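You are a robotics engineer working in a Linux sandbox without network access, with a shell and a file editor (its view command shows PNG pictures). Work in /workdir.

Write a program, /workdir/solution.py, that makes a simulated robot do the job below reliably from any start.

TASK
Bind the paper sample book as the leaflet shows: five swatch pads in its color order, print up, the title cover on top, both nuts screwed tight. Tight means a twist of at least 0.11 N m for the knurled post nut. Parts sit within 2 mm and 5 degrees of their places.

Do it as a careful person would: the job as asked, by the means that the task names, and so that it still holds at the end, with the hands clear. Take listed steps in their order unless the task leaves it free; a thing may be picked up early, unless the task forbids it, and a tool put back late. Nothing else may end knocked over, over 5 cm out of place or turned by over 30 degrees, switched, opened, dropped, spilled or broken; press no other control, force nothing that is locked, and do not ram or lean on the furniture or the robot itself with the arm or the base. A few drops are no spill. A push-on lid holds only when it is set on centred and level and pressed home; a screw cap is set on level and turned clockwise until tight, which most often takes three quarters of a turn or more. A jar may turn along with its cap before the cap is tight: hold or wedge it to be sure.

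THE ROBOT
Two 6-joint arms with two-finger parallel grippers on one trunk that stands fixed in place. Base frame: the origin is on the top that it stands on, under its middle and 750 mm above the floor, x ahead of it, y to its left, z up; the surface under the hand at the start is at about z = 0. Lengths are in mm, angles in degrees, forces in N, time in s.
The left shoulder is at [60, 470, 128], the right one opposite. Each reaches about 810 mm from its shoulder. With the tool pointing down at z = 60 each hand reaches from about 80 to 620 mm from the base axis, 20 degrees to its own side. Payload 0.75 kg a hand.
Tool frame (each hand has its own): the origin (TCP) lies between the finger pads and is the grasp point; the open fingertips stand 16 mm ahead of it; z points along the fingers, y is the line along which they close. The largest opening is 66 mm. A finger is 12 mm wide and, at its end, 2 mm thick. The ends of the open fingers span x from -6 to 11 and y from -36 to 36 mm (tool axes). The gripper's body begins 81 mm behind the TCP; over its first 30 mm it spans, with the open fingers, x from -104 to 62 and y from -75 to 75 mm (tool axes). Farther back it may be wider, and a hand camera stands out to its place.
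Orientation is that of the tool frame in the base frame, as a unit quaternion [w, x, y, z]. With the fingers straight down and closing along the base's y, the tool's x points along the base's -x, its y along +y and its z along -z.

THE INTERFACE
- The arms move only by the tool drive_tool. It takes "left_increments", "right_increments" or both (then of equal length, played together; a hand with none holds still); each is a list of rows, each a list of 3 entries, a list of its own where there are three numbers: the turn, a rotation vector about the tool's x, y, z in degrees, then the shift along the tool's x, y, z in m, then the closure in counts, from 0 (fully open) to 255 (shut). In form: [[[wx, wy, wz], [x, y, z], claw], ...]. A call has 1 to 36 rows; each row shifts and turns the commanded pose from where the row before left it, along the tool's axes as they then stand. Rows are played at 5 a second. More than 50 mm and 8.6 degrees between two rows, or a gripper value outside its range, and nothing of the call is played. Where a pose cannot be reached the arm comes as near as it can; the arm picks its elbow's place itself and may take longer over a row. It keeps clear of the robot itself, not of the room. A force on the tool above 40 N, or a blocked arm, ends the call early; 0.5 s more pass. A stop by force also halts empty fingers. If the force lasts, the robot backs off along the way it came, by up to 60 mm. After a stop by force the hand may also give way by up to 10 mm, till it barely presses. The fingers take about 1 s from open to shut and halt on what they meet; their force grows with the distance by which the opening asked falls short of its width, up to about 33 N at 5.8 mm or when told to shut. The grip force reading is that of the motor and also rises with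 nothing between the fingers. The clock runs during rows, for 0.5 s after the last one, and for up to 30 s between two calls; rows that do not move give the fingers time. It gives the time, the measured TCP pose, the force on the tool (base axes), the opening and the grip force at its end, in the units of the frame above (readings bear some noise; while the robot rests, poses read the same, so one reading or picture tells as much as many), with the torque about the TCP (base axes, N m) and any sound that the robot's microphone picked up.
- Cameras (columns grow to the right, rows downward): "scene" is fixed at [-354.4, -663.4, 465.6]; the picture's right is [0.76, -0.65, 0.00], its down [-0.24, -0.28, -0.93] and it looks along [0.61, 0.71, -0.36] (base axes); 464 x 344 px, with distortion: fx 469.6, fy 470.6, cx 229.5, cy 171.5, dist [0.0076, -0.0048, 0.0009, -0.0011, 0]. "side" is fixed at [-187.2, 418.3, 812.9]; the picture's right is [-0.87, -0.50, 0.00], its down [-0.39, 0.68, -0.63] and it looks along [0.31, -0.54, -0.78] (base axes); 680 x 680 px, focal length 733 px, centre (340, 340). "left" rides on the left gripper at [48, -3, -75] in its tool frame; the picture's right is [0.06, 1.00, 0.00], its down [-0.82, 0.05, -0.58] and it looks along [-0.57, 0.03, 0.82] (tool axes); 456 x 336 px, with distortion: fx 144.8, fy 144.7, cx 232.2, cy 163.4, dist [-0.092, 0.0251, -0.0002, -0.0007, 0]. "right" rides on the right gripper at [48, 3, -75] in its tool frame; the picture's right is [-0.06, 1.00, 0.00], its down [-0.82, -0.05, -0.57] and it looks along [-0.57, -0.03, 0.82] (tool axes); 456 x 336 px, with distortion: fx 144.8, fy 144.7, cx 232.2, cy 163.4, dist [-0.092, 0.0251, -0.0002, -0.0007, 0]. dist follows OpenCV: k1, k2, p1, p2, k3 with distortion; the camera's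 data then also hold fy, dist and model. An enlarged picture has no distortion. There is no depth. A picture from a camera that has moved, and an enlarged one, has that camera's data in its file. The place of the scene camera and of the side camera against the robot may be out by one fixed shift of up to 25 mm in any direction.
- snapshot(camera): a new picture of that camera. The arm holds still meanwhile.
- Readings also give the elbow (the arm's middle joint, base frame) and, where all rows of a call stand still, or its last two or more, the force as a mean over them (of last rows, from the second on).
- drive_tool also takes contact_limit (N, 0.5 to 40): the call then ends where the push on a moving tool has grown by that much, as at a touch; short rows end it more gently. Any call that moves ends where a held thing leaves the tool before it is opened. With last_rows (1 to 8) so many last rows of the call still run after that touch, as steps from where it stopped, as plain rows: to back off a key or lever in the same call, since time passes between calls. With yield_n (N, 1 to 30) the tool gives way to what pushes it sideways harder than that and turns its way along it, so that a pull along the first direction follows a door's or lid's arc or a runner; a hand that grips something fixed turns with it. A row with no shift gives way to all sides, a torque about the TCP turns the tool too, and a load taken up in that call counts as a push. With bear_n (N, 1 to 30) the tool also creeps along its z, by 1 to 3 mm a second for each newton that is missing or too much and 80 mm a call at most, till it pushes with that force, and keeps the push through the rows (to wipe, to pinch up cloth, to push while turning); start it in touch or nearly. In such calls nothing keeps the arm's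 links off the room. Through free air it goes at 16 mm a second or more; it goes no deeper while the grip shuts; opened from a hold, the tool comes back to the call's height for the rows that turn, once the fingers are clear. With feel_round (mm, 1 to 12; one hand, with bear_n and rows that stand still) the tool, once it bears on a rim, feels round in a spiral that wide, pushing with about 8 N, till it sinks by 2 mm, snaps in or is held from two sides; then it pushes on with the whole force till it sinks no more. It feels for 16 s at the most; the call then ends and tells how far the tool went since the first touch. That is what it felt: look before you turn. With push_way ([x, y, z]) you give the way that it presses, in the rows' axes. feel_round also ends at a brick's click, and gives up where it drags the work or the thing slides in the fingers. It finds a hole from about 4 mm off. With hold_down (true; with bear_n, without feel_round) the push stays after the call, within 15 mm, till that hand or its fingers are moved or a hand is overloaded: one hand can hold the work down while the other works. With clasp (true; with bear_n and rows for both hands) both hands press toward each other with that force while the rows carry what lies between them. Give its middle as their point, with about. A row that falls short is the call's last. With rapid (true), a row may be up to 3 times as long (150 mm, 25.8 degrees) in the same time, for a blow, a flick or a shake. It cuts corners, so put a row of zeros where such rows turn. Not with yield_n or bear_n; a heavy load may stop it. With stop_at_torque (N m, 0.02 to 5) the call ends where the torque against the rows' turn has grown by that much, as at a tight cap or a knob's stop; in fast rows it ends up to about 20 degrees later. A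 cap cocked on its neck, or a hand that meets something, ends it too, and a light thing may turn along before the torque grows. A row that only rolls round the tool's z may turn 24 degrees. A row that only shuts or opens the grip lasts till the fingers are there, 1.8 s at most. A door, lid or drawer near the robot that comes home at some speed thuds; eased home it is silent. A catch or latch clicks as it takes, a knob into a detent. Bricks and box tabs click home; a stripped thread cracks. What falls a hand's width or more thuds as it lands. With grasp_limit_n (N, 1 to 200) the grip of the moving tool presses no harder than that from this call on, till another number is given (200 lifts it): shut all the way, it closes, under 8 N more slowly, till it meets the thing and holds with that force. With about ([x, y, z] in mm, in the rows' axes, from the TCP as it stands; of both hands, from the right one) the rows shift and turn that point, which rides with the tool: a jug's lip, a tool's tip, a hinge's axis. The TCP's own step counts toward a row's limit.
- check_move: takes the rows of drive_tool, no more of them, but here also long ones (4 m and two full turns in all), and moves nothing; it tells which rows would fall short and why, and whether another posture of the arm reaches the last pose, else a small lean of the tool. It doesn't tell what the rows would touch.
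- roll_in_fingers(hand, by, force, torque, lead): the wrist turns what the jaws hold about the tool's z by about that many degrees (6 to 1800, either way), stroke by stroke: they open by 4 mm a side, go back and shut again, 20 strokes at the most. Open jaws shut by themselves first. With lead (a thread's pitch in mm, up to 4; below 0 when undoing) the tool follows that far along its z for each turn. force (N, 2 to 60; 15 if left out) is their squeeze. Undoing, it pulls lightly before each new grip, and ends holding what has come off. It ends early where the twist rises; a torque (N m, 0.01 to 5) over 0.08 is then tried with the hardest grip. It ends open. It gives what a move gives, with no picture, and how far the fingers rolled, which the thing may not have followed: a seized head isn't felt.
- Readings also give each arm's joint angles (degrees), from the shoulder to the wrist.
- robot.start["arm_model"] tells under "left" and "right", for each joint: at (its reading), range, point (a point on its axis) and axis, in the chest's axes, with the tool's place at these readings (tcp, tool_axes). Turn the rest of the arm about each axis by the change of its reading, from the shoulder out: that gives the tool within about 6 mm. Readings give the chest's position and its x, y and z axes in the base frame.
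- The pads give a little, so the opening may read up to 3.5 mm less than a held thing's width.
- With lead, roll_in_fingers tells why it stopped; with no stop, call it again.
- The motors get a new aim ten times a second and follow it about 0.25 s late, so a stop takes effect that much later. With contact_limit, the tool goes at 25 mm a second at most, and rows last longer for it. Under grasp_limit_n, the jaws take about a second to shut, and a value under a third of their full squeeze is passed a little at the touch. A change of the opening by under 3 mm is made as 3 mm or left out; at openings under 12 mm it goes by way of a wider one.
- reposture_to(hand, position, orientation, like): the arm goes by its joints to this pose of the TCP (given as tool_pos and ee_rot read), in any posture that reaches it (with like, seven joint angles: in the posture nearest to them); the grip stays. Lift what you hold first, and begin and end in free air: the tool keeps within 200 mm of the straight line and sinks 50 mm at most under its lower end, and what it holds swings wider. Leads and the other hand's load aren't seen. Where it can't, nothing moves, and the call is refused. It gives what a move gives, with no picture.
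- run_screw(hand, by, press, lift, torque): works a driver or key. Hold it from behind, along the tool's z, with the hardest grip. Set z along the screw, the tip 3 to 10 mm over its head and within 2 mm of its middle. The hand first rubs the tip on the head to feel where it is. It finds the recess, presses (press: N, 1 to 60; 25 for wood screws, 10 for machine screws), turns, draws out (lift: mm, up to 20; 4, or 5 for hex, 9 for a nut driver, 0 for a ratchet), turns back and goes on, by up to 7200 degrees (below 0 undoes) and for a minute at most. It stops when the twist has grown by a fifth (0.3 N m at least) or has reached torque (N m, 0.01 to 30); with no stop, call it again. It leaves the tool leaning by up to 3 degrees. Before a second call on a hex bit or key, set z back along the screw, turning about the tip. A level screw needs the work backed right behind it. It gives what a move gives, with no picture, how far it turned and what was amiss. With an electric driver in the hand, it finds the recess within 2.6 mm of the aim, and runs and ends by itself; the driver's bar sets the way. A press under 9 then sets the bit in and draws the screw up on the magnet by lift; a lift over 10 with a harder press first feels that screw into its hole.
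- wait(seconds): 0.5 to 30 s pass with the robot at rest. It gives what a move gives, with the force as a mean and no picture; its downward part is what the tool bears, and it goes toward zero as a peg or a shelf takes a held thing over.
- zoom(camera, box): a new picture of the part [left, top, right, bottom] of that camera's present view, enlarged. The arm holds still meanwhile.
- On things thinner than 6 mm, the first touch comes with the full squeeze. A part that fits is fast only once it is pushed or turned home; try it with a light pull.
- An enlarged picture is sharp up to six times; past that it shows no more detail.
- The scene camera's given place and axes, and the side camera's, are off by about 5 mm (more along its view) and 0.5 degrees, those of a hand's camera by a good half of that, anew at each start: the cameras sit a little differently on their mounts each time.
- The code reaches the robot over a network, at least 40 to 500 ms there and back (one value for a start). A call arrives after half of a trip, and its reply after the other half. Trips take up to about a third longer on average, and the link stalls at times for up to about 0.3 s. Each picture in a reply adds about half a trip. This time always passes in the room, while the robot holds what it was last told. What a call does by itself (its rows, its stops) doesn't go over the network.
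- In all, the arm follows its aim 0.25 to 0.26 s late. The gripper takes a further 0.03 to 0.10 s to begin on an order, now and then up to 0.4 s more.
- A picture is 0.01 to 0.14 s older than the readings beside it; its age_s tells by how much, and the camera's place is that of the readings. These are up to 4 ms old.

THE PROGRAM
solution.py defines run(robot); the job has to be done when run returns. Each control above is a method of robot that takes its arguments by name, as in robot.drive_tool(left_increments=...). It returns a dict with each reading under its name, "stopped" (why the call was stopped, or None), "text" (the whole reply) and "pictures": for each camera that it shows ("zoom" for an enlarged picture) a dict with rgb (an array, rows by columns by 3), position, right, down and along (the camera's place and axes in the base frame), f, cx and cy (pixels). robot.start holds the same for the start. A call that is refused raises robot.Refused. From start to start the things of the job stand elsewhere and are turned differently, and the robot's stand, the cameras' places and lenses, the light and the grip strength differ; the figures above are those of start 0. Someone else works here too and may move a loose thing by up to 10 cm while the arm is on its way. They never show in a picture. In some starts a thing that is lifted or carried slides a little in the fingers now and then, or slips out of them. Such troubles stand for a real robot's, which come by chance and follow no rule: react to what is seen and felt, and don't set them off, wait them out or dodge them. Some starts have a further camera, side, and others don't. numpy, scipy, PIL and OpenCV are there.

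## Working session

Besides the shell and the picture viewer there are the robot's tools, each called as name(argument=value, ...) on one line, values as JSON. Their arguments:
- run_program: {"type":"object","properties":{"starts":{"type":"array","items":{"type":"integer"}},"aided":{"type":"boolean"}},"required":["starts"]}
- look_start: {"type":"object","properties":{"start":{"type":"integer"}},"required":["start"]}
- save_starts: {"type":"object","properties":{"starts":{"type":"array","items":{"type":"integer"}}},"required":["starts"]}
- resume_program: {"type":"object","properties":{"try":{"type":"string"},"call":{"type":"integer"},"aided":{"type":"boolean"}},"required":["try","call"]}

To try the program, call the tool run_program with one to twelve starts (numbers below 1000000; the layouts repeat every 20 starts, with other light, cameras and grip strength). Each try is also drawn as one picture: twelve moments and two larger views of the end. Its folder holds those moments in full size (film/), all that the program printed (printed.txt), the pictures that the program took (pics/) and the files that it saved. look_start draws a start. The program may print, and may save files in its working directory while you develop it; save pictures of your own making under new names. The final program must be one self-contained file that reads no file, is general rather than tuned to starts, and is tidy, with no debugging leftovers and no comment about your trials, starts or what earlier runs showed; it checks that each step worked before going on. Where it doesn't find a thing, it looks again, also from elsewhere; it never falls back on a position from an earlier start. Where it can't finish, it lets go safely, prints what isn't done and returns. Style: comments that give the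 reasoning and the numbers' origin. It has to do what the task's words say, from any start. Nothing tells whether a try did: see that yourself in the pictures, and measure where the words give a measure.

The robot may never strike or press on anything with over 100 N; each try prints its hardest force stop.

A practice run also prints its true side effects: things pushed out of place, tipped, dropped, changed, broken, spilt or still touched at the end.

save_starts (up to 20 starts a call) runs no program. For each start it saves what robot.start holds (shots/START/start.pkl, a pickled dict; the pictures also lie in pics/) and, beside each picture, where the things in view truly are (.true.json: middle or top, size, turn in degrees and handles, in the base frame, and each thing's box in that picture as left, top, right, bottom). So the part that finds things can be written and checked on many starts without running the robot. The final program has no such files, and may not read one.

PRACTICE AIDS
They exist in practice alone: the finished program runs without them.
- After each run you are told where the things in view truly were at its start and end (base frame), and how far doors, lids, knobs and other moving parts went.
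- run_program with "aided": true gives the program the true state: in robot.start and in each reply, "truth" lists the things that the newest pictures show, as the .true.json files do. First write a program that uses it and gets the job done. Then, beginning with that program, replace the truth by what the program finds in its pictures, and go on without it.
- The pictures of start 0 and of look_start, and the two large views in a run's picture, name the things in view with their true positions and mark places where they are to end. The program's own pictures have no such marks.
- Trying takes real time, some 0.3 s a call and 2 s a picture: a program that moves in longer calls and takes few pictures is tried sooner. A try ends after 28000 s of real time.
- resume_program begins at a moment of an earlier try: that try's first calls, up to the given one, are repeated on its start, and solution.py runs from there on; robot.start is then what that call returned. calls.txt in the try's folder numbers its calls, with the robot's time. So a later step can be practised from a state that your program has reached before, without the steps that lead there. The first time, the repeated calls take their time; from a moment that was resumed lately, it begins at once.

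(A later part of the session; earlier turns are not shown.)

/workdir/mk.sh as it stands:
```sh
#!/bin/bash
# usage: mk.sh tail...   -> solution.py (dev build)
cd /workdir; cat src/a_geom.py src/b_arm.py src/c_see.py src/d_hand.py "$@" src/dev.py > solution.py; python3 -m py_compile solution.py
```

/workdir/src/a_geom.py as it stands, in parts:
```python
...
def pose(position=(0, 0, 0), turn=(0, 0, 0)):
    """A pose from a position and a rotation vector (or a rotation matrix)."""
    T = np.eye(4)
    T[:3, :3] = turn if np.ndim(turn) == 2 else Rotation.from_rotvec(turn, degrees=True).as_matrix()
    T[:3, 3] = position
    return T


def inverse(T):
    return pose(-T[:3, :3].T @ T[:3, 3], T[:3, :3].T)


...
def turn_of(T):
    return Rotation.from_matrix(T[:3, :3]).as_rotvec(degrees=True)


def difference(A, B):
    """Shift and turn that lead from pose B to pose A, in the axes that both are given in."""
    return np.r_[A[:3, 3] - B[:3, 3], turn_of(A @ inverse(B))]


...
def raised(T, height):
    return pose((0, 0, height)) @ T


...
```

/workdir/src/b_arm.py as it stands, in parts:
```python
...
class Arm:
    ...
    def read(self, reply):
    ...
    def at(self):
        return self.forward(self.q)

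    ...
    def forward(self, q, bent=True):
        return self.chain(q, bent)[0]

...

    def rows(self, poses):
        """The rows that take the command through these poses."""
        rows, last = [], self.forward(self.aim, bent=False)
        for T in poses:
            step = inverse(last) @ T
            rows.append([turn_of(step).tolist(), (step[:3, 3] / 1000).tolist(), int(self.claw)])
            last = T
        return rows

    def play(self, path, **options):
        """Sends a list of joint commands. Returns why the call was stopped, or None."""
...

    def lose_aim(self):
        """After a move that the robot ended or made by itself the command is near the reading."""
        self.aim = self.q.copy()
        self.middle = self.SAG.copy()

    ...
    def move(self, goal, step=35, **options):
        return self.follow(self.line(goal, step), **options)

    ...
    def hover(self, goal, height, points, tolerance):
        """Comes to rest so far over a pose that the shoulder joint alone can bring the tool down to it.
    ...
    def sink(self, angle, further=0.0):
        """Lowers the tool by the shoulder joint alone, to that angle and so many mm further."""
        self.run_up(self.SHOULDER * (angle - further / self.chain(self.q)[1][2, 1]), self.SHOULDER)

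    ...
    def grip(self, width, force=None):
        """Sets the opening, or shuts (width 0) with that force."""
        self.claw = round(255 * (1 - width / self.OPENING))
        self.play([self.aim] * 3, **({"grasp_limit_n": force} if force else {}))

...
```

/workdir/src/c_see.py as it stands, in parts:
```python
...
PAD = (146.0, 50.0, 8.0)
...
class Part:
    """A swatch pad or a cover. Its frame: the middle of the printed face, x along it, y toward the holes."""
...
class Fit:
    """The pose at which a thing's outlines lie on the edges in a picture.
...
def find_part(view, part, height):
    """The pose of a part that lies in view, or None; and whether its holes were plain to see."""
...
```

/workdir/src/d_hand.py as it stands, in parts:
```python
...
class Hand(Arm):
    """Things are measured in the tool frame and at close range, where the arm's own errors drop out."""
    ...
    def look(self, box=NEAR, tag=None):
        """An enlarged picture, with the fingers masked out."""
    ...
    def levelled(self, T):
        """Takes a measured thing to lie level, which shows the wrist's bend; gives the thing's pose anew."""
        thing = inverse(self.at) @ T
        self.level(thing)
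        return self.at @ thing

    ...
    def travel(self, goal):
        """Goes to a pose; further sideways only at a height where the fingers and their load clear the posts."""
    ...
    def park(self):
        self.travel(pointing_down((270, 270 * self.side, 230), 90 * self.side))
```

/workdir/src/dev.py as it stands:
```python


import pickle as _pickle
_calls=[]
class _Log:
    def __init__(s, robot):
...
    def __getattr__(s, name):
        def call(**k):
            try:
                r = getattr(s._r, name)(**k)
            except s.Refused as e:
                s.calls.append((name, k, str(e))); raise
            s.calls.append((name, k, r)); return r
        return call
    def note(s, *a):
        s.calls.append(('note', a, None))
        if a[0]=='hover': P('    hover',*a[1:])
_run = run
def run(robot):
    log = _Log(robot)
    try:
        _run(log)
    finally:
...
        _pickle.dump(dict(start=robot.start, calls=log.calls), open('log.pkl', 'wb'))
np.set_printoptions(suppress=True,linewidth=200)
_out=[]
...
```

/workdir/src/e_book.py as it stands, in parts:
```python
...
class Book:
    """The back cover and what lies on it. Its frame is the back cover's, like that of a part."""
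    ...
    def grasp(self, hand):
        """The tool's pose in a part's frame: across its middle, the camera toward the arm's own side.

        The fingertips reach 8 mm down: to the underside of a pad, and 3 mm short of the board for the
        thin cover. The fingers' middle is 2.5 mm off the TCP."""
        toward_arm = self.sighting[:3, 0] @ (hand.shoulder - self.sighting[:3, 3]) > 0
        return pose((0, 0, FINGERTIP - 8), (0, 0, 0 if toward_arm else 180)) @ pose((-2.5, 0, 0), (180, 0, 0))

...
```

View /workdir/v/t1.jpg

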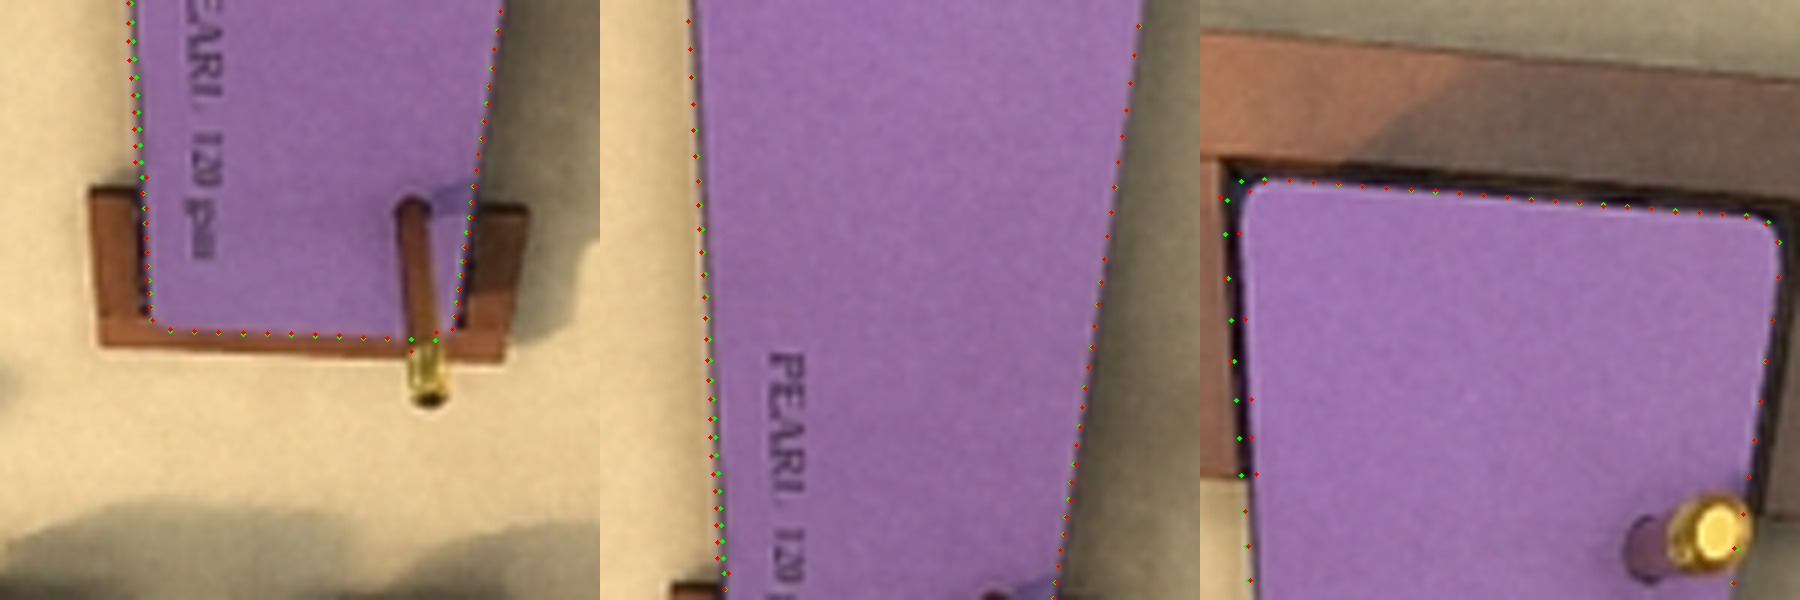

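```bash
cd /workdir && cat > src/x5.py <<'E'
MODE='early';FORCE=25
exec_pick=None
def pick(hand,part,T,G):
    for k in range(5):
        hand.travel(raised(T@G,52))
        view=hand.look(tag='part')
        new,sure=find_part(view,part,T[2,3])
        if sure: new=hand.levelled(Fit(view,part.body+part.holes,new,[3]*6,(4,2.5,2.5)).T)
        d=difference(new,T);T=new
        if sure and np.linalg.norm(d[:2])<14 and abs(d[5])<10: break
    hand.sink(hand.hover(T@G,14,np.array([[48.,0,0],[-48,0,0]]),1.5))
    hand.grip(0,FORCE);held=inverse(hand.at)@T;P('  grip',difference(hand.at,T@G),hand.reply[hand.hand+'_grip_force'],hand.width)
    hand.move(raised(hand.at,hand.CLEAR-hand.at[2,3]),step=15)
    return held,T
def run(robot):
    H={h:Hand(robot,h) for h in('left','right')}
    truth={t['name']:t for t in robot.start['truth']}
    def tp(n,z=None):
        t=truth[n];return pose((*t['centre'][:2],z or t['foot_top_z'][1]),(0,0,t['yaw']))
    for a in H.values(): a.park();a.look(tag='survey')
    book=Book(tp('back cover',15));R={}
    for name,h in(('purple','left'),('yellow','right')):
        a=H[h];part=Part(name,name,PAD)
        held,T=pick(a,part,tp(name+' swatch pad'),book.grasp(a))
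        a.travel(book.sighting@pose((0,0,100))@book.grasp(a))
        end=a.aim.copy();rng=np.random.default_rng(0)
        for pn,prof in dict(ease=[1,1,.75,.5,.3,.12,0,0],lin3=[1,1,.66,.33,0,0,0],lin2=[1,1,.5,0,0,0],step=[1,1,0,0,0],dith=[1,-.8,.64,-.5,.4,-.3,.24,-.18,.12,-.08,.04,0,0]).items():
            for amp in(1,1.6):
                L=[]
                for k in range(9):
                    e=end+rng.uniform(-.2,.2,6)
                    a.play([e-amp*a.RUN_UP*x for x in prof]);L.append(e-a.q)
                L=np.array(L[1:]);R[h,pn,amp]=L;P(h,pn,amp,L.mean(0),L.std(0))
        # wrist only, the others resting after retreating
        for ret in(0,.3,.6,1):
            L=[];Dr=[]
            for k in range(3):
                a.play([end-1.6*a.RUN_UP*x for x in [1,1,.66,.33,0,0,0]]);q0=a.q.copy()
                rest=end-ret*np.sign(a.RUN_UP)*a.BAND*[1,1,1,0,0,0]
                for j in range(3):
                    a.play([rest-np.r_[0,0,0,1,1,1]*a.RUN_UP*x for x in [1,1,.66,.33,0,0,0]]);L.append(end-a.q)
                Dr.append(a.q-q0)
            P(h,'rest',ret,np.array(Dr)[:,:3].ravel(),np.std(L,0)[3:])
        a.travel(raised(T@inverse(held),3));a.grip(66);a.park()
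E
./mk.sh src/e_book.py src/x5.py
```

```text
(no output)
```

run_program(starts=[5,111], aided=true)

```text
start 5: the program crashed; ended at 58 s after 26 calls; force stops 0; side effects: swatch purple is still touched; picture: runs/013_start5/film.png
truly, at the start (base frame, mm): purple swatch pad middle [322.0, 190.0, 24.0], turned -87.0 degrees; green swatch pad middle [152.0, 181.0, 24.0], turned -87.0 degrees; yellow swatch pad middle [178.0, -269.0, 24.0], turned -87.0 degrees; orange swatch pad middle [348.0, -259.0, 24.0], turned 93.0 degrees; red swatch pad middle [237.0, 186.0, 24.0], turned 93.0 degrees; title cover middle [335.0, -34.0, 21.0], turned -87.0 degrees; knurled post nut middle [58.0, -139.0, 7.0], turned 139.0 degrees; knurled post nut middle [133.0, -164.0, 19.0], turned -37.0 degrees; white swatch pad middle [263.0, -264.0, 24.0], turned -87.0 degrees; leaflet middle [518.0, 11.0, 133.0], turned -90.0 degrees; sample book board middle [250.0, -39.0, 10.0], turned -87.0 degrees; back cover middle [225.0, -40.0, 38.0], turned -87.0 degrees
truly, at the end (base frame, mm): purple swatch pad middle [232.0, -35.0, 101.0], turned -83.0 degrees; green swatch pad middle [152.0, 181.0, 24.0], turned -87.0 degrees; yellow swatch pad middle [178.0, -269.0, 24.0], turned -87.0 degrees; orange swatch pad middle [348.0, -259.0, 24.0], turned 93.0 degrees; red swatch pad middle [237.0, 186.0, 24.0], turned 93.0 degrees; title cover middle [335.0, -34.0, 21.0], turned -87.0 degrees; knurled post nut middle [58.0, -139.0, 7.0], turned 139.0 degrees; knurled post nut middle [133.0, -164.0, 19.0], turned -37.0 degrees; back cover middle [225.0, -40.0, 38.0], turned -87.0 degrees; sample book board middle [250.0, -39.0, 10.0], turned -87.0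 degrees; white swatch pad middle [263.0, -264.0, 24.0], turned -87.0 degrees; leaflet middle [518.0, 11.0, 133.0], turned -90.0 degrees
Traceback (most recent call last):
  File "solution.py", line 864, in run
    _run(log)
    ~~~~^^^^^
  File "solution.py", line 829, in run
    a.play([e-amp*a.RUN_UP*x for x in prof]);L.append(e-a.q)
    ~~~~~~^^^^^^^^^^^^^^^^^^^^^^^^^^^^^^^^^^
  File "solution.py", line 168, in play
    self.read(self.robot.drive_tool(**{self.hand + "_increments": rows}, **options))
              ~~~~~~~~~~~~~~~~~~~~~^^^^^^^^^^^^^^^^^^^^^^^^^^^^^^^^^^^^^^^^^^^^^^^^
  File "solution.py", line 852, in call
    r = getattr(s._r, name)(**k)
Refused: row 1 steps farther than a row can; nothing moved

start 111: the program crashed; ended at 58 s after 27 calls; force stops 0; side effects: swatch purple is still touched; picture: runs/013_start111/film.png
truly, at the start (base frame, mm): purple swatch pad middle [322.0, 190.0, 24.0], turned -87.0 degrees; green swatch pad middle [152.0, 181.0, 24.0], turned -87.0 degrees; yellow swatch pad middle [178.0, -269.0, 24.0], turned -87.0 degrees; orange swatch pad middle [348.0, -259.0, 24.0], turned 93.0 degrees; red swatch pad middle [237.0, 186.0, 24.0], turned 93.0 degrees; title cover middle [335.0, -34.0, 21.0], turned -87.0 degrees; knurled post nut middle [139.0, -20.0, 19.0], turned -104.0 degrees; knurled post nut middle [85.0, -100.0, 7.0], turned -51.0 degrees; back cover middle [225.0, -40.0, 38.0], turned -87.0 degrees; sample book board middle [250.0, -39.0, 10.0], turned -87.0 degrees; leaflet middle [520.0, -94.0, 133.0], turned -91.0 degrees; white swatch pad middle [263.0, -264.0, 24.0], turned -87.0 degrees
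truly, at the end (base frame, mm): purple swatch pad middle [232.0, -30.0, 108.0], turned -87.0 degrees; green swatch pad middle [152.0, 181.0, 24.0], turned -87.0 degrees; yellow swatch pad middle [178.0, -269.0, 24.0], turned -87.0 degrees; orange swatch pad middle [348.0, -259.0, 24.0], turned 93.0 degrees; red swatch pad middle [237.0, 186.0, 24.0], turned 93.0 degrees; title cover middle [335.0, -34.0, 21.0], turned -87.0 degrees; knurled post nut middle [139.0, -20.0, 19.0], turned -104.0 degrees; knurled post nut middle [85.0, -100.0, 7.0], turned -51.0 degrees; back cover middle [225.0, -40.0, 38.0], turned -87.0 degrees; sample book board middle [250.0, -39.0, 10.0], turned -87.0 degrees; white swatch pad middle [263.0, -264.0, 24.0], turned -87.0 degrees; leaflet middle [520.0, -94.0, 133.0], turned -91.0 degrees
Traceback (most recent call last):
  File "solution.py", line 864, in run
    _run(log)
    ~~~~^^^^^
  File "solution.py", line 829, in run
    a.play([e-amp*a.RUN_UP*x for x in prof]);L.append(e-a.q)
    ~~~~~~^^^^^^^^^^^^^^^^^^^^^^^^^^^^^^^^^^
  File "solution.py", line 168, in play
    self.read(self.robot.drive_tool(**{self.hand + "_increments": rows}, **options))
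              ~~~~~~~~~~~~~~~~~~~~~^^^^^^^^^^^^^^^^^^^^^^^^^^^^^^^^^^^^^^^^^^^^^^^^
  File "solution.py", line 852, in call
    r = getattr(s._r, name)(**k)
Refused: row 1 steps farther than a row can; nothing moved
```

```bash
cd /workdir && python3 - <<'E'
s=open('src/b_arm.py').read()
i=s.index('    def rows(');j=s.index('    def lose_aim(')
s=s[:i]+'''    def rows(self, path):
        """The rows that take the command through these joint angles, each with the angles at its end."""
        last = self.aim
        for q in path:
            way = difference(self.forward(q), self.forward(last))
            count = 1 + int(max(np.linalg.norm(way[:3]) / 46, np.linalg.norm(way[3:]) / 8))    # a row's limits
            for end in np.linspace(last, q, count + 1)[1:]:
                step = inverse(self.forward(last, bent=False)) @ self.forward(end, bent=False)
                yield [turn_of(step).tolist(), (step[:3, 3] / 1000).tolist(), int(self.claw)], end
                last = end

    def play(self, path, **options):
        """Sends a list of joint commands. Returns why the call was stopped, or None."""
        steps = list(self.rows(path))
        for first in range(0, len(steps), 36):
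            rows, ends = zip(*steps[first:first + 36])
            self.read(self.robot.drive_tool(**{self.hand + "_increments": list(rows)}, **options))
            self.aim = ends[-1]
            if self.reply["stopped"]:
                self.lose_aim()
                return self.reply["stopped"]
        return None

'''+s[j:]
open('src/b_arm.py','w').write(s)
s=open('src/x5.py').read()
s=s.replace("end=a.aim.copy();","end=a.aim.copy();B=np.sign(a.RUN_UP)*2*a.BAND;RU=lambda amp:B+amp*(a.RUN_UP-B);")
s=s.replace("for amp in(1,1.6):","for amp in(1,2):").replace("e-amp*a.RUN_UP*x","e-RU(amp)*x*(.6 if pn=='dith' else 1)").replace("end-1.6*a.RUN_UP*x","end-RU(1.5)*x")
open('src/x5.py','w').write(s)
E
./mk.sh src/e_book.py src/x5.py
```

```text
(no output)
```

run_program(starts=[5,111], aided=true)

```text
start 5: the program ran to its end; ended at 808 s after 321 calls; force stops 0; side effects: none; picture: runs/014_start5/film.png
truly, at the start (base frame, mm): purple swatch pad middle [322.0, 190.0, 24.0], turned -87.0 degrees; green swatch pad middle [152.0, 181.0, 24.0], turned -87.0 degrees; yellow swatch pad middle [178.0, -269.0, 24.0], turned -87.0 degrees; orange swatch pad middle [348.0, -259.0, 24.0], turned 93.0 degrees; red swatch pad middle [237.0, 186.0, 24.0], turned 93.0 degrees; title cover middle [335.0, -34.0, 21.0], turned -87.0 degrees; knurled post nut middle [58.0, -139.0, 7.0], turned 139.0 degrees; knurled post nut middle [133.0, -164.0, 19.0], turned -37.0 degrees; white swatch pad middle [263.0, -264.0, 24.0], turned -87.0 degrees; leaflet middle [518.0, 11.0, 133.0], turned -90.0 degrees; sample book board middle [250.0, -39.0, 10.0], turned -87.0 degrees; back cover middle [225.0, -40.0, 38.0], turned -87.0 degrees
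truly, at the end (base frame, mm): purple swatch pad middle [319.0, 188.0, 24.0], turned -86.0 degrees; green swatch pad middle [152.0, 181.0, 24.0], turned -87.0 degrees; yellow swatch pad middle [180.0, -268.0, 24.0], turned -87.0 degrees; orange swatch pad middle [348.0, -259.0, 24.0], turned 93.0 degrees; red swatch pad middle [237.0, 186.0, 24.0], turned 93.0 degrees; title cover middle [335.0, -34.0, 21.0], turned -87.0 degrees; knurled post nut middle [58.0, -139.0, 7.0], turned 139.0 degrees; knurled post nut middle [133.0, -164.0, 19.0], turned -37.0 degrees; white swatch pad middle [263.0, -264.0, 24.0], turned -87.0 degrees; back cover middle [225.0, -40.0, 38.0], turned -87.0 degrees; sample book board middle [250.0, -39.0, 10.0], turned -87.0 degrees; leaflet middle [518.0, 11.0, 133.0], turned -90.0 degrees; tied bouquet middle [513.0, 622.0, 221.0], turned -90.0 degrees; glass jar middle [497.0, 615.0, 79.0], turned -90.0 degrees

start 111: the program ran to its end; ended at 767 s after 319 calls; force stops 0; side effects: none; picture: runs/014_start111/film.png
truly, at the start (base frame, mm): purple swatch pad middle [322.0, 190.0, 24.0], turned -87.0 degrees; green swatch pad middle [152.0, 181.0, 24.0], turned -87.0 degrees; yellow swatch pad middle [178.0, -269.0, 24.0], turned -87.0 degrees; orange swatch pad middle [348.0, -259.0, 24.0], turned 93.0 degrees; red swatch pad middle [237.0, 186.0, 24.0], turned 93.0 degrees; title cover middle [335.0, -34.0, 21.0], turned -87.0 degrees; knurled post nut middle [139.0, -20.0, 19.0], turned -104.0 degrees; knurled post nut middle [85.0, -100.0, 7.0], turned -51.0 degrees; back cover middle [225.0, -40.0, 38.0], turned -87.0 degrees; sample book board middle [250.0, -39.0, 10.0], turned -87.0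 degrees; leaflet middle [520.0, -94.0, 133.0], turned -91.0 degrees; white swatch pad middle [263.0, -264.0, 24.0], turned -87.0 degrees
truly, at the end (base frame, mm): purple swatch pad middle [321.0, 191.0, 24.0], turned -87.0 degrees; green swatch pad middle [152.0, 181.0, 24.0], turned -87.0 degrees; yellow swatch pad middle [177.0, -272.0, 24.0], turned -87.0 degrees; orange swatch pad middle [348.0, -259.0, 24.0], turned 93.0 degrees; red swatch pad middle [237.0, 186.0, 24.0], turned 93.0 degrees; title cover middle [335.0, -34.0, 21.0], turned -87.0 degrees; knurled post nut middle [139.0, -20.0, 19.0], turned -104.0 degrees; knurled post nut middle [85.0, -100.0, 7.0], turned -51.0 degrees; white swatch pad middle [263.0, -264.0, 24.0], turned -87.0 degrees; back cover middle [225.0, -40.0, 38.0], turned -87.0 degrees; sample book board middle [250.0, -39.0, 10.0], turned -87.0 degrees; leaflet middle [520.0, -94.0, 133.0], turned -91.0 degrees; tied bouquet middle [513.0, 622.0, 221.0], turned -90.0 degrees; glass jar middle [497.0, 615.0, 79.0], turned -90.0 degrees
```

```bash
cd /workdir && ls && ls src && cat runs/014_start5/trace.txt && cat runs/014_start111/trace.txt
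```

```text
__pycache__
c1.py
dv.py
err.pkl
explib.py
f1.py
f2.py
kin0.py
lg.py
m1.py
m2.pkl
m2.py
m3.npy
m3.py
m4.py
mk.sh
mont.py
pics
runs
shots
solution.py
src
start0
summ.py
t1.py
t2.py
t3.py
t4.py
t5.py
t6.py
t7.py
t8.py
t9.py
v
vis0.py
a_geom.py
b_arm.py
c_see.py
d_hand.py
dev.py
e_book.py
x1.py
x2.py
x3.py
x4.py
x5.py
  16     hover 1 1.2 0.07
  18   grip [-2.55  0.31 -1.91  0.19  0.31  0.29] 21.9 49.0
  29 left ease 1 [ 0.09  0.52  0.19  0.56 -0.1   0.05] [0.05 0.17 0.29 0.1  0.2  0.16]
  38 left ease 2 [ 0.14  0.6  -0.03  0.44  0.1   0.12] [0.06 0.16 0.35 0.1  0.27 0.14]
  47 left lin3 1 [ 0.14  0.53  0.22  0.45 -0.19  0.  ] [0.09 0.19 0.35 0.1  0.31 0.14]
  56 left lin3 2 [ 0.14  0.58  0.13  0.48 -0.06  0.13] [0.1  0.1  0.18 0.14 0.11 0.11]
  65 left lin2 1 [ 0.11  0.63  0.04  0.4  -0.04  0.04] [0.06 0.21 0.39 0.12 0.29 0.08]
  74 left lin2 2 [0.08 0.57 0.04 0.53 0.07 0.06] [0.05 0.21 0.45 0.09 0.31 0.12]
  83 left step 1 [ 0.22  0.76 -0.13  0.36  0.02  0.28] [0.09 0.24 0.46 0.08 0.37 0.15]
  92 left step 2 [ 0.04  0.57  0.12  0.5   0.   -0.03] [0.1  0.18 0.44 0.09 0.28 0.13]
 101 left dith 1 [-0.11 -0.14 -0.52  0.26  0.25 -0.25] [0.06 0.09 0.25 0.05 0.29 0.09]
 110 left dith 2 [-0.16 -0.5  -0.86  0.33  0.59 -0.28] [0.07 0.17 0.16 0.06 0.22 0.11]
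 122 left rest 0 [ 0.02  0.67 -0.06 -0.03 -0.1   0.86  0.02  0.51 -0.39] [0.08 0.12 0.11]
 134 left rest 0.3 [ 0.21  0.06  0.42  0.09  0.04  0.36  0.13 -0.01  0.67] [0.11 0.14 0.16]
 146 left rest 0.6 [ 0.16  0.06 -0.07  0.03  0.    0.28 -0.01  0.18 -0.09] [0.1  0.24 0.12]
 158 left rest 1 [-0.04  0.05 -0.61 -0.01  0.05  0.01  0.1  -0.27 -0.39] [0.13 0.15 0.15]
 180     hover 10 0.45 -1.26
 182   grip [-1.11 -0.75 -1.12 -0.21  0.39 -0.19] 23.6 49.0
 193 right ease 1 [ 0.02  0.75  0.01  0.49 -0.1   0.21] [0.06 0.16 0.21 0.05 0.22 0.15]
 202 right ease 2 [-0.01  0.8   0.19  0.54 -0.36  0.21] [0.1  0.12 0.25 0.12 0.2  0.15]
 211 right lin3 1 [-0.01  0.77  0.25  0.48 -0.36  0.11] [0.11 0.18 0.21 0.12 0.2  0.19]
 220 right lin3 2 [-0.02  1.   -0.26  0.52  0.05  0.12] [0.11 0.19 0.28 0.15 0.28 0.26]
 229 right lin2 1 [-0.01  0.82  0.08  0.51 -0.22  0.19] [0.09 0.15 0.29 0.11 0.27 0.17]
 238 right lin2 2 [ 0.11  1.02 -0.25  0.55 -0.03  0.25] [0.15 0.2  0.28 0.1  0.27 0.25]
 247 right step 1 [-0.03  0.98 -0.2   0.64 -0.04 -0.02] [0.11 0.22 0.4  0.06 0.24 0.12]
 256 right step 2 [-0.    1.01 -0.31  0.57 -0.    0.16] [0.12 0.17 0.35 0.12 0.36 0.16]
 265 right dith 1 [-0.18  0.27 -0.49  0.44 -0.02 -0.21] [0.08 0.08 0.1  0.05 0.13 0.14]
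 274 right dith 2 [-0.26 -0.28 -0.45  0.63  0.01 -0.42] [0.09 0.08 0.21 0.05 0.11 0.12]
 286 right rest 0 [ 0.1   0.09  0.5   0.2  -0.02  0.52 -0.02  0.46  0.04] [0.09 0.23 0.09]
 298 right rest 0.3 [-0.14  0.01  0.43  0.16  0.15  0.2   0.06  0.    0.33] [0.14 0.21 0.14]
 310 right rest 0.6 [ 0.03 -0.07  0.09 -0.05 -0.08  0.47  0.07  0.02  0.04] [0.07 0.16 0.19]
 322 right rest 1 [-0.04  0.02 -0.01 -0.04 -0.02 -0.    0.04 -0.02 -0.14] [0.17 0.12 0.18]
  18     hover 3 1.11 -0.96
  20   grip [-1.18  0.58 -0.76  0.04  0.3   0.11] 22.0 49.0
  31 left ease 1 [ 0.05 -0.03  0.56  0.48 -0.42 -0.01] [0.07 0.19 0.26 0.09 0.15 0.14]
  40 left ease 2 [ 0.    0.09  0.53  0.6  -0.4   0.  ] [0.07 0.23 0.41 0.1  0.25 0.08]
  49 left lin3 1 [ 0.05  0.12  0.25  0.55 -0.28 -0.03] [0.11 0.12 0.28 0.17 0.25 0.17]
  58 left lin3 2 [ 0.01  0.18  0.63  0.49 -0.59 -0.03] [0.08 0.19 0.32 0.08 0.2  0.15]
  67 left lin2 1 [-0.02  0.06  0.5   0.5  -0.42 -0.08] [0.09 0.22 0.41 0.06 0.27 0.1 ]
  76 left lin2 2 [-0.02 -0.07  0.74  0.47 -0.48 -0.05] [0.1  0.45 0.69 0.05 0.42 0.16]
  85 left step 1 [-0.04  0.22  0.29  0.56 -0.27  0.03] [0.13 0.38 0.68 0.11 0.34 0.17]
  94 left step 2 [ 0.    0.45  0.07  0.57 -0.24  0.02] [0.13 0.18 0.44 0.12 0.38 0.18]
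 103 left dith 1 [-0.1  -0.9   0.38  0.39 -0.43 -0.15] [0.05 0.09 0.27 0.07 0.21 0.11]
 112 left dith 2 [-0.11 -1.13  0.42  0.39 -0.55 -0.25] [0.07 0.3  0.33 0.08 0.23 0.11]
 124 left rest 0 [ 0.17  0.38  0.05  0.    0.24 -0.15  0.03  0.58 -0.  ] [0.13 0.26 0.15]
 136 left rest 0.3 [ 0.12 -0.16  0.45  0.07  0.04 -0.53  0.03  0.3  -0.32] [0.07 0.22 0.2 ]
 148 left rest 0.6 [ 0.01 -0.08  0.47 -0.1   0.1  -0.66  0.16  0.05  0.39] [0.07 0.4  0.13]
 160 left rest 1 [ 0.03 -0.05  0.47  0.08  0.02 -0.46 -0.01  0.14 -0.48] [0.1  0.31 0.09]
 178     hover 6 1.0 -1.41
 180   grip [-2.06 -1.21 -1.4  -0.35  0.25 -0.2 ] 22.6 49.0
 191 right ease 1 [-0.01  0.66  0.54  0.44 -0.23 -0.08] [0.11 0.08 0.16 0.09 0.12 0.12]
 200 right ease 2 [-0.08  0.7   0.44  0.55 -0.17 -0.1 ] [0.08 0.15 0.29 0.06 0.27 0.11]
 209 right lin3 1 [ 0.02  0.53  0.72  0.46 -0.4   0.03] [0.08 0.18 0.24 0.12 0.24 0.13]
 218 right lin3 2 [-0.    0.6   0.75  0.42 -0.48  0.01] [0.1  0.2  0.39 0.08 0.27 0.17]
 227 right lin2 1 [ 0.09  0.59  0.62  0.45 -0.31  0.05] [0.08 0.17 0.24 0.11 0.24 0.19]
 236 right lin2 2 [-0.09  0.55  0.73  0.51 -0.42 -0.18] [0.09 0.15 0.28 0.08 0.23 0.16]
 245 right step 1 [ 0.03  0.79  0.21  0.45 -0.03  0.02] [0.12 0.21 0.35 0.14 0.2  0.17]
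 254 right step 2 [-0.1   0.57  0.69  0.48 -0.34 -0.12] [0.07 0.13 0.2  0.11 0.21 0.15]
 263 right dith 1 [-0.09 -0.23  0.23  0.41 -0.26 -0.2 ] [0.05 0.15 0.2  0.07 0.15 0.08]
 272 right dith 2 [-0.13 -0.69  0.19  0.37 -0.29 -0.22] [0.08 0.09 0.15 0.06 0.11 0.09]
 284 right rest 0 [0.06 0.34 0.25 0.09 0.38 0.27 0.13 0.03 0.42] [0.06 0.23 0.18]
 296 right rest 0.3 [ 0.02  0.04  0.18  0.11  0.03  0.17  0.01 -0.01  0.2 ] [0.02 0.2  0.13]
 308 right rest 0.6 [ 0.02  0.03  0.3   0.08  0.05 -0.04 -0.   -0.03  0.06] [0.09 0.21 0.13]
 320 right rest 1 [-0.07 -0.02 -0.02 -0.08  0.12 -0.18 -0.08  0.09 -0.27] [0.19 0.18 0.12]
```

```bash
cd /workdir && cat mk.sh && cat src/a_geom.py src/b_arm.py && cat src/dev.py
```

```text
#!/bin/bash
# usage: mk.sh tail...   -> solution.py (dev build)
cd /workdir; cat src/a_geom.py src/b_arm.py src/c_see.py src/d_hand.py "$@" src/dev.py > solution.py; python3 -m py_compile solution.py
import cv2
import numpy as np
from scipy.optimize import least_squares
from scipy.spatial.transform import Rotation


# ---------------------------------------------------------------- poses (4 x 4 matrices; mm and degrees)

def pose(position=(0, 0, 0), turn=(0, 0, 0)):
    """A pose from a position and a rotation vector (or a rotation matrix)."""
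    T = np.eye(4)
    T[:3, :3] = turn if np.ndim(turn) == 2 else Rotation.from_rotvec(turn, degrees=True).as_matrix()
    T[:3, 3] = position
    return T


def inverse(T):
    return pose(-T[:3, :3].T @ T[:3, 3], T[:3, :3].T)


def apply(T, points):
    return np.asarray(points, float) @ T[:3, :3].T + T[:3, 3]


def turn_of(T):
    return Rotation.from_matrix(T[:3, :3]).as_rotvec(degrees=True)


def difference(A, B):
    """Shift and turn that lead from pose B to pose A, in the axes that both are given in."""
    return np.r_[A[:3, 3] - B[:3, 3], turn_of(A @ inverse(B))]


def heading(T):
    return np.degrees(np.arctan2(T[1, 0], T[0, 0]))


def lean(T):
    """Angle between a thing's z axis and the vertical."""
    return np.degrees(np.arccos(np.clip(T[2, 2], -1, 1)))


def raised(T, height):
    return pose((0, 0, height)) @ T


def pointing_down(position, yaw, tilt=0):
    """Tool pose with its x axis (the camera's side) toward yaw; a tilt above 0 lifts that side."""
    return pose(position, (0, 0, yaw)) @ pose(turn=(180, 0, 0)) @ pose(turn=(0, tilt, 0))


def unit(v):
    return v / np.linalg.norm(v, axis=-1, keepdims=True)


class Trouble(Exception):
    """A step did not work; the caller may try it another way."""


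# ---------------------------------------------------------------- one arm

class Arm:
    """Moves one arm. All poses here are as its motors read them.

    Each joint trails its command by a friction band, and breaks loose in jumps of 0.2 to 0.6 degrees
    (1 to 3 mm at the tool). So the command is set ahead of the goal by the lag that the joint showed
    last, and exact places are reached with a short run-up, on which the joints slide instead of jump.
    """

    JOINTS = [0, 1, 3, 4, 5, 6]                             # the third of the seven readings is no joint
    BAND = np.array([0.16, 1.15, 0.4, 0.12, 0.22, 0.2])     # half the friction band, measured (degrees)
    SAG = np.array([0, -1.3, -0.3, 0, 0, 0])                # the band's middle, from the arm's weight
    RUN_UP = np.array([0.8, 3.4, 1.8, 1.3, -1.6, 1.5])      # wider than the bands; signs as in a descent
    EASE = [1, 1, 0.75, 0.5, 0.3, 0.12, 0, 0]               # a run-up, row by row
    SHOULDER = np.arange(6) == 1
    OPENING = 66.0

    def __init__(self, robot, hand):
        self.robot, self.hand = robot, hand
        model = robot.start["arm_model"][hand]
        chest = np.array(robot.start["chest position"])
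        self.zero = np.array(model["at"])[self.JOINTS]
        self.limits = np.array(model["range"])[self.JOINTS]
        self.points = np.array(model["point"])[self.JOINTS] + chest
        self.axes = unit(np.array(model["axis"])[self.JOINTS])
        self.tool = pose(np.array(model["tcp"]) + chest,
                         Rotation.from_matrix(np.array(model["tool_axes"]).T).as_matrix())
        self.shoulder = self.points[1]
        self.side = np.sign(self.shoulder[1])
        self.claw = 0
        self.bend = np.zeros(6)             # by so much the joints truly stand off their readings
        self.read(robot.start)
        self.aim = self.q.copy()            # the joints' command, as far as it is known
        self.middle = np.zeros(6)           # command minus reading in the middle of the friction band
        self.lag = np.sign(self.RUN_UP) * self.BAND     # and at the end of a run-up

    def read(self, reply):
        w, x, y, z = reply[self.hand + "_ee_rot"]
        self.as_read = pose(reply[self.hand + "_tool_pos"], Rotation.from_quat([x, y, z, w]).as_matrix())
        # The joint readings have only 0.1 degrees (0.9 mm at the tool), the tool's place is finer.
        self.q = self.solve(self.as_read, np.array(reply[self.hand + "_joint angles"])[self.JOINTS], bent=False)
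        self.width = reply[self.hand + "_gripper_width"]
        self.force = np.array(reply[self.hand + "_wrist_force"])
        self.reply, self.rested = reply, False

    @property
    def at(self):
        return self.forward(self.q)

    def chain(self, q, bent=True):
        """The tool's pose at these joint angles, and how it changes for a degree of each joint."""
        T, axes, points = np.eye(4), [], []
        turns = Rotation.from_rotvec(self.axes * (q - self.zero)[:, None], degrees=True).as_matrix()
        for axis, point, R in zip(self.axes, self.points, turns):
            axes.append(T[:3, :3] @ axis)
            points.append(apply(T, point))
            T = T @ pose(point - R @ point, R)
        T = T @ self.tool
        if bent:
            T[:3, :3] = pose(turn=self.bend @ axes)[:3, :3] @ T[:3, :3]
        return T, np.vstack([np.radians(np.cross(axes, T[:3, 3] - points)).T, np.transpose(axes)])

    def forward(self, q, bent=True):
        return self.chain(q, bent)[0]

    def solve(self, T, q, bent=True):
        q = np.array(q, float)
        for _ in range(60):
            now, J = self.chain(q, bent)
            miss = difference(T, now)
            if np.abs(miss).max() < 1e-3:
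                break
            step = np.linalg.solve(J.T @ J + 1e-4 * np.eye(6), J.T @ miss)
            q += step / max(1, np.abs(step).max() / 20)
        return q

    def joints_for(self, T):
        """Joint angles for a pose, elbow up, or None if it is out of reach.

        The margins leave room for the friction bands, and keep the elbow off its stretched place."""
        toward = T[:3, 3] - self.shoulder
        swing = -self.side * np.degrees(np.arctan2(toward[1], toward[0]))
        q = np.array([swing, 15, 80, 0, 80, 0])
        q[5] = (turn_of(inverse(self.forward(q)) @ T)[2]) * np.sign(self.axes[5] @ self.tool[:3, 2])
        q = self.solve(T, q)
        q[5] = (q[5] + 180) % 360 - 180
        margin = np.array([4, 4, 14, 4, 4, 4])
        inside = np.all((q > self.limits[:, 0] + margin) & (q < self.limits[:, 1] - margin))
        return q if inside and np.abs(difference(T, self.forward(q))).max() < 0.1 else None

    def reaches(self, *poses):
        return all(self.joints_for(T) is not None for T in poses)

    def rows(self, path):
        """The rows that take the command through these joint angles, each with the angles at its end."""
        last = self.aim
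        for q in path:
            way = difference(self.forward(q), self.forward(last))
            count = 1 + int(max(np.linalg.norm(way[:3]) / 46, np.linalg.norm(way[3:]) / 8))    # a row's limits
            for end in np.linspace(last, q, count + 1)[1:]:
                step = inverse(self.forward(last, bent=False)) @ self.forward(end, bent=False)
                yield [turn_of(step).tolist(), (step[:3, 3] / 1000).tolist(), int(self.claw)], end
                last = end

    def play(self, path, **options):
        """Sends a list of joint commands. Returns why the call was stopped, or None."""
        steps = list(self.rows(path))
        for first in range(0, len(steps), 36):
            rows, ends = zip(*steps[first:first + 36])
            self.read(self.robot.drive_tool(**{self.hand + "_increments": list(rows)}, **options))
            self.aim = ends[-1]
            if self.reply["stopped"]:
                self.lose_aim()
                return self.reply["stopped"]
        return None

    def lose_aim(self):
        """After a move that the robot ended or made by itself the command is near the reading."""
        self.aim = self.q.copy()
        self.middle = self.SAG.copy()

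    def line(self, goal, step):
        """Joint angles along the straight way from here to a pose, starting and ending gently."""
        end = self.joints_for(goal)
        if end is None:
            raise Trouble("the %s arm cannot reach %s" % (self.hand, np.round(goal[:3, 3])))
        way = difference(goal, self.at)
        turn = max(np.abs(end - self.q)[3:].max(), np.linalg.norm(way[3:]))
        count = int(np.ceil(max(np.linalg.norm(way[:3]) / step, turn / 6.5))) + 2
        speed = np.minimum(np.minimum(np.arange(count) + 1, count - np.arange(count)), 2)
        path = []
        for part in np.cumsum(speed) / speed.sum():
            between = self.q + part * (end - self.q)
            T = self.forward(between)
            T[:3, 3] = goal[:3, 3] - (1 - part) * way[:3]
            path.append(self.solve(T, between))
        return path

    def follow(self, path, **options):
        """Drives along joint angles, each joint's command ahead by its lag; then learns the lags anew."""
        commands, start, last = [], self.q.copy(), self.q
        way = np.clip((self.aim - self.q - self.middle) / self.BAND, -1, 1)
        for q in path:
            way = np.clip(way + (q - last) / 0.1, -1, 1)
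            commands.append(q + self.middle + way * self.BAND)
            last = q
        stopped = self.play(commands + commands[-1:], **options)
        if not stopped:
            sliding = (np.abs(way) == 1) & ((self.q - start) * way > 0.5)
            self.middle[sliding] = (self.aim - self.q - way * self.BAND)[sliding]
        return stopped

    def move(self, goal, step=35, **options):
        return self.follow(self.line(goal, step), **options)

    def run_up(self, goal, joints, gain=0.0):
        """Backs the chosen joints off and slides them to their goal; learns from what they miss it by."""
        end = np.where(joints, goal + self.lag, self.aim)
        stopped = self.play([end - joints * self.RUN_UP * part for part in self.EASE])
        if stopped:
            raise Trouble("the %s arm was stopped: %s" % (self.hand, stopped))
        self.lag += gain * joints * (goal - self.q)
        self.middle = np.where(joints, self.lag - np.sign(self.RUN_UP) * self.BAND, self.middle)

    def hover(self, goal, height, points, tolerance):
        """Comes to rest so far over a pose that the shoulder joint alone can bring the tool down to it.

        points (tool frame) are to arrive within the tolerance, sideways. The wrist joints make up for what
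        the big joints miss, as their levers are short. Each run-up scatters by about 0.4 mm, so it is
        repeated till one is good. Returns the shoulder's angle at the pose."""
        q = self.solve(goal, self.q)
        above = q + self.SHOULDER * height / self.chain(q)[1][2, 1]

        def misses(wrist=(0, 0, 0)):
            there = self.forward(np.where(self.SHOULDER, q, self.q + np.r_[0, 0, 0, wrist]))
            return (apply(there, points) - apply(goal, points))[:, :2]

        def too_high():
            return np.min(apply(self.at, points)[:, 2] - apply(goal, points)[:, 2]) - height

        if np.abs(difference(self.forward(above), self.at)).max() > 6:
            self.move(raised(self.forward(above), 10))
            self.lag = self.middle + np.sign(self.RUN_UP) * self.BAND
        for attempt in range(24):
            gain = max(1 / (1 + attempt), 0.3)
            nudge = least_squares(lambda x: np.r_[misses(x).ravel(), 0.1 * x], np.zeros(3)).x
            if not -1.5 < too_high() < 2.5 or np.abs(nudge).max() > 0.9:
                self.run_up(above, np.ones(6, bool), gain)
            elif np.linalg.norm(misses(), axis=1).max() > tolerance * (1 + attempt / 24):
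                need = np.abs(nudge) / [1, 1, 3]        # the last joint's lever is the shortest
                self.run_up(self.q + np.r_[0, 0, 0, nudge], np.r_[0, 0, 0, need] > 0.4 * need.max(), gain)
            else:
                break
        self.note('hover', attempt, np.linalg.norm(misses(), axis=1).max(), too_high())  #DEV
        return q[1]

    def sink(self, angle, further=0.0):
        """Lowers the tool by the shoulder joint alone, to that angle and so many mm further."""
        self.run_up(self.SHOULDER * (angle - further / self.chain(self.q)[1][2, 1]), self.SHOULDER)

    def level(self, thing):
        """Corrects the bend of the wrist by a thing (tool frame) that is known to lie level."""
        for _ in range(2):
            T, J = self.chain(self.q)
            turn = np.degrees(np.cross((T @ thing)[:3, 2], (0, 0, 1)))
            self.bend[3:5] += np.linalg.lstsq(J[3:5, 3:5], turn[:2], rcond=0.1)[0]

    def grip(self, width, force=None):
        """Sets the opening, or shuts (width 0) with that force."""
        self.claw = round(255 * (1 - width / self.OPENING))
        self.play([self.aim] * 3, **({"grasp_limit_n": force} if force else {}))

    def note(self, *a):  #DEV
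        if hasattr(self.robot, 'calls'): self.robot.note(*a)  #DEV


import pickle as _pickle
_calls=[]
class _Log:
    def __init__(s, robot):
        s._r = robot; s.start = robot.start; s.Refused = robot.Refused; s.calls = _calls
    def __getattr__(s, name):
        def call(**k):
            try:
                r = getattr(s._r, name)(**k)
            except s.Refused as e:
                s.calls.append((name, k, str(e))); raise
            s.calls.append((name, k, r)); return r
        return call
    def note(s, *a):
        s.calls.append(('note', a, None))
        if a[0]=='hover': P('    hover',*a[1:])
_run = run
def run(robot):
    log = _Log(robot)
    try:
        _run(log)
    finally:
        open('trace.txt','w').write('\n'.join(_out)+'\n')
        _pickle.dump(dict(start=robot.start, calls=log.calls), open('log.pkl', 'wb'))
np.set_printoptions(suppress=True,linewidth=200)
_out=[]
def P(*a): _out.append('%4d '%len(_calls)+' '.join(str(np.round(x,2) if isinstance(x,(np.ndarray,float,np.floating)) else x) for x in a))
```

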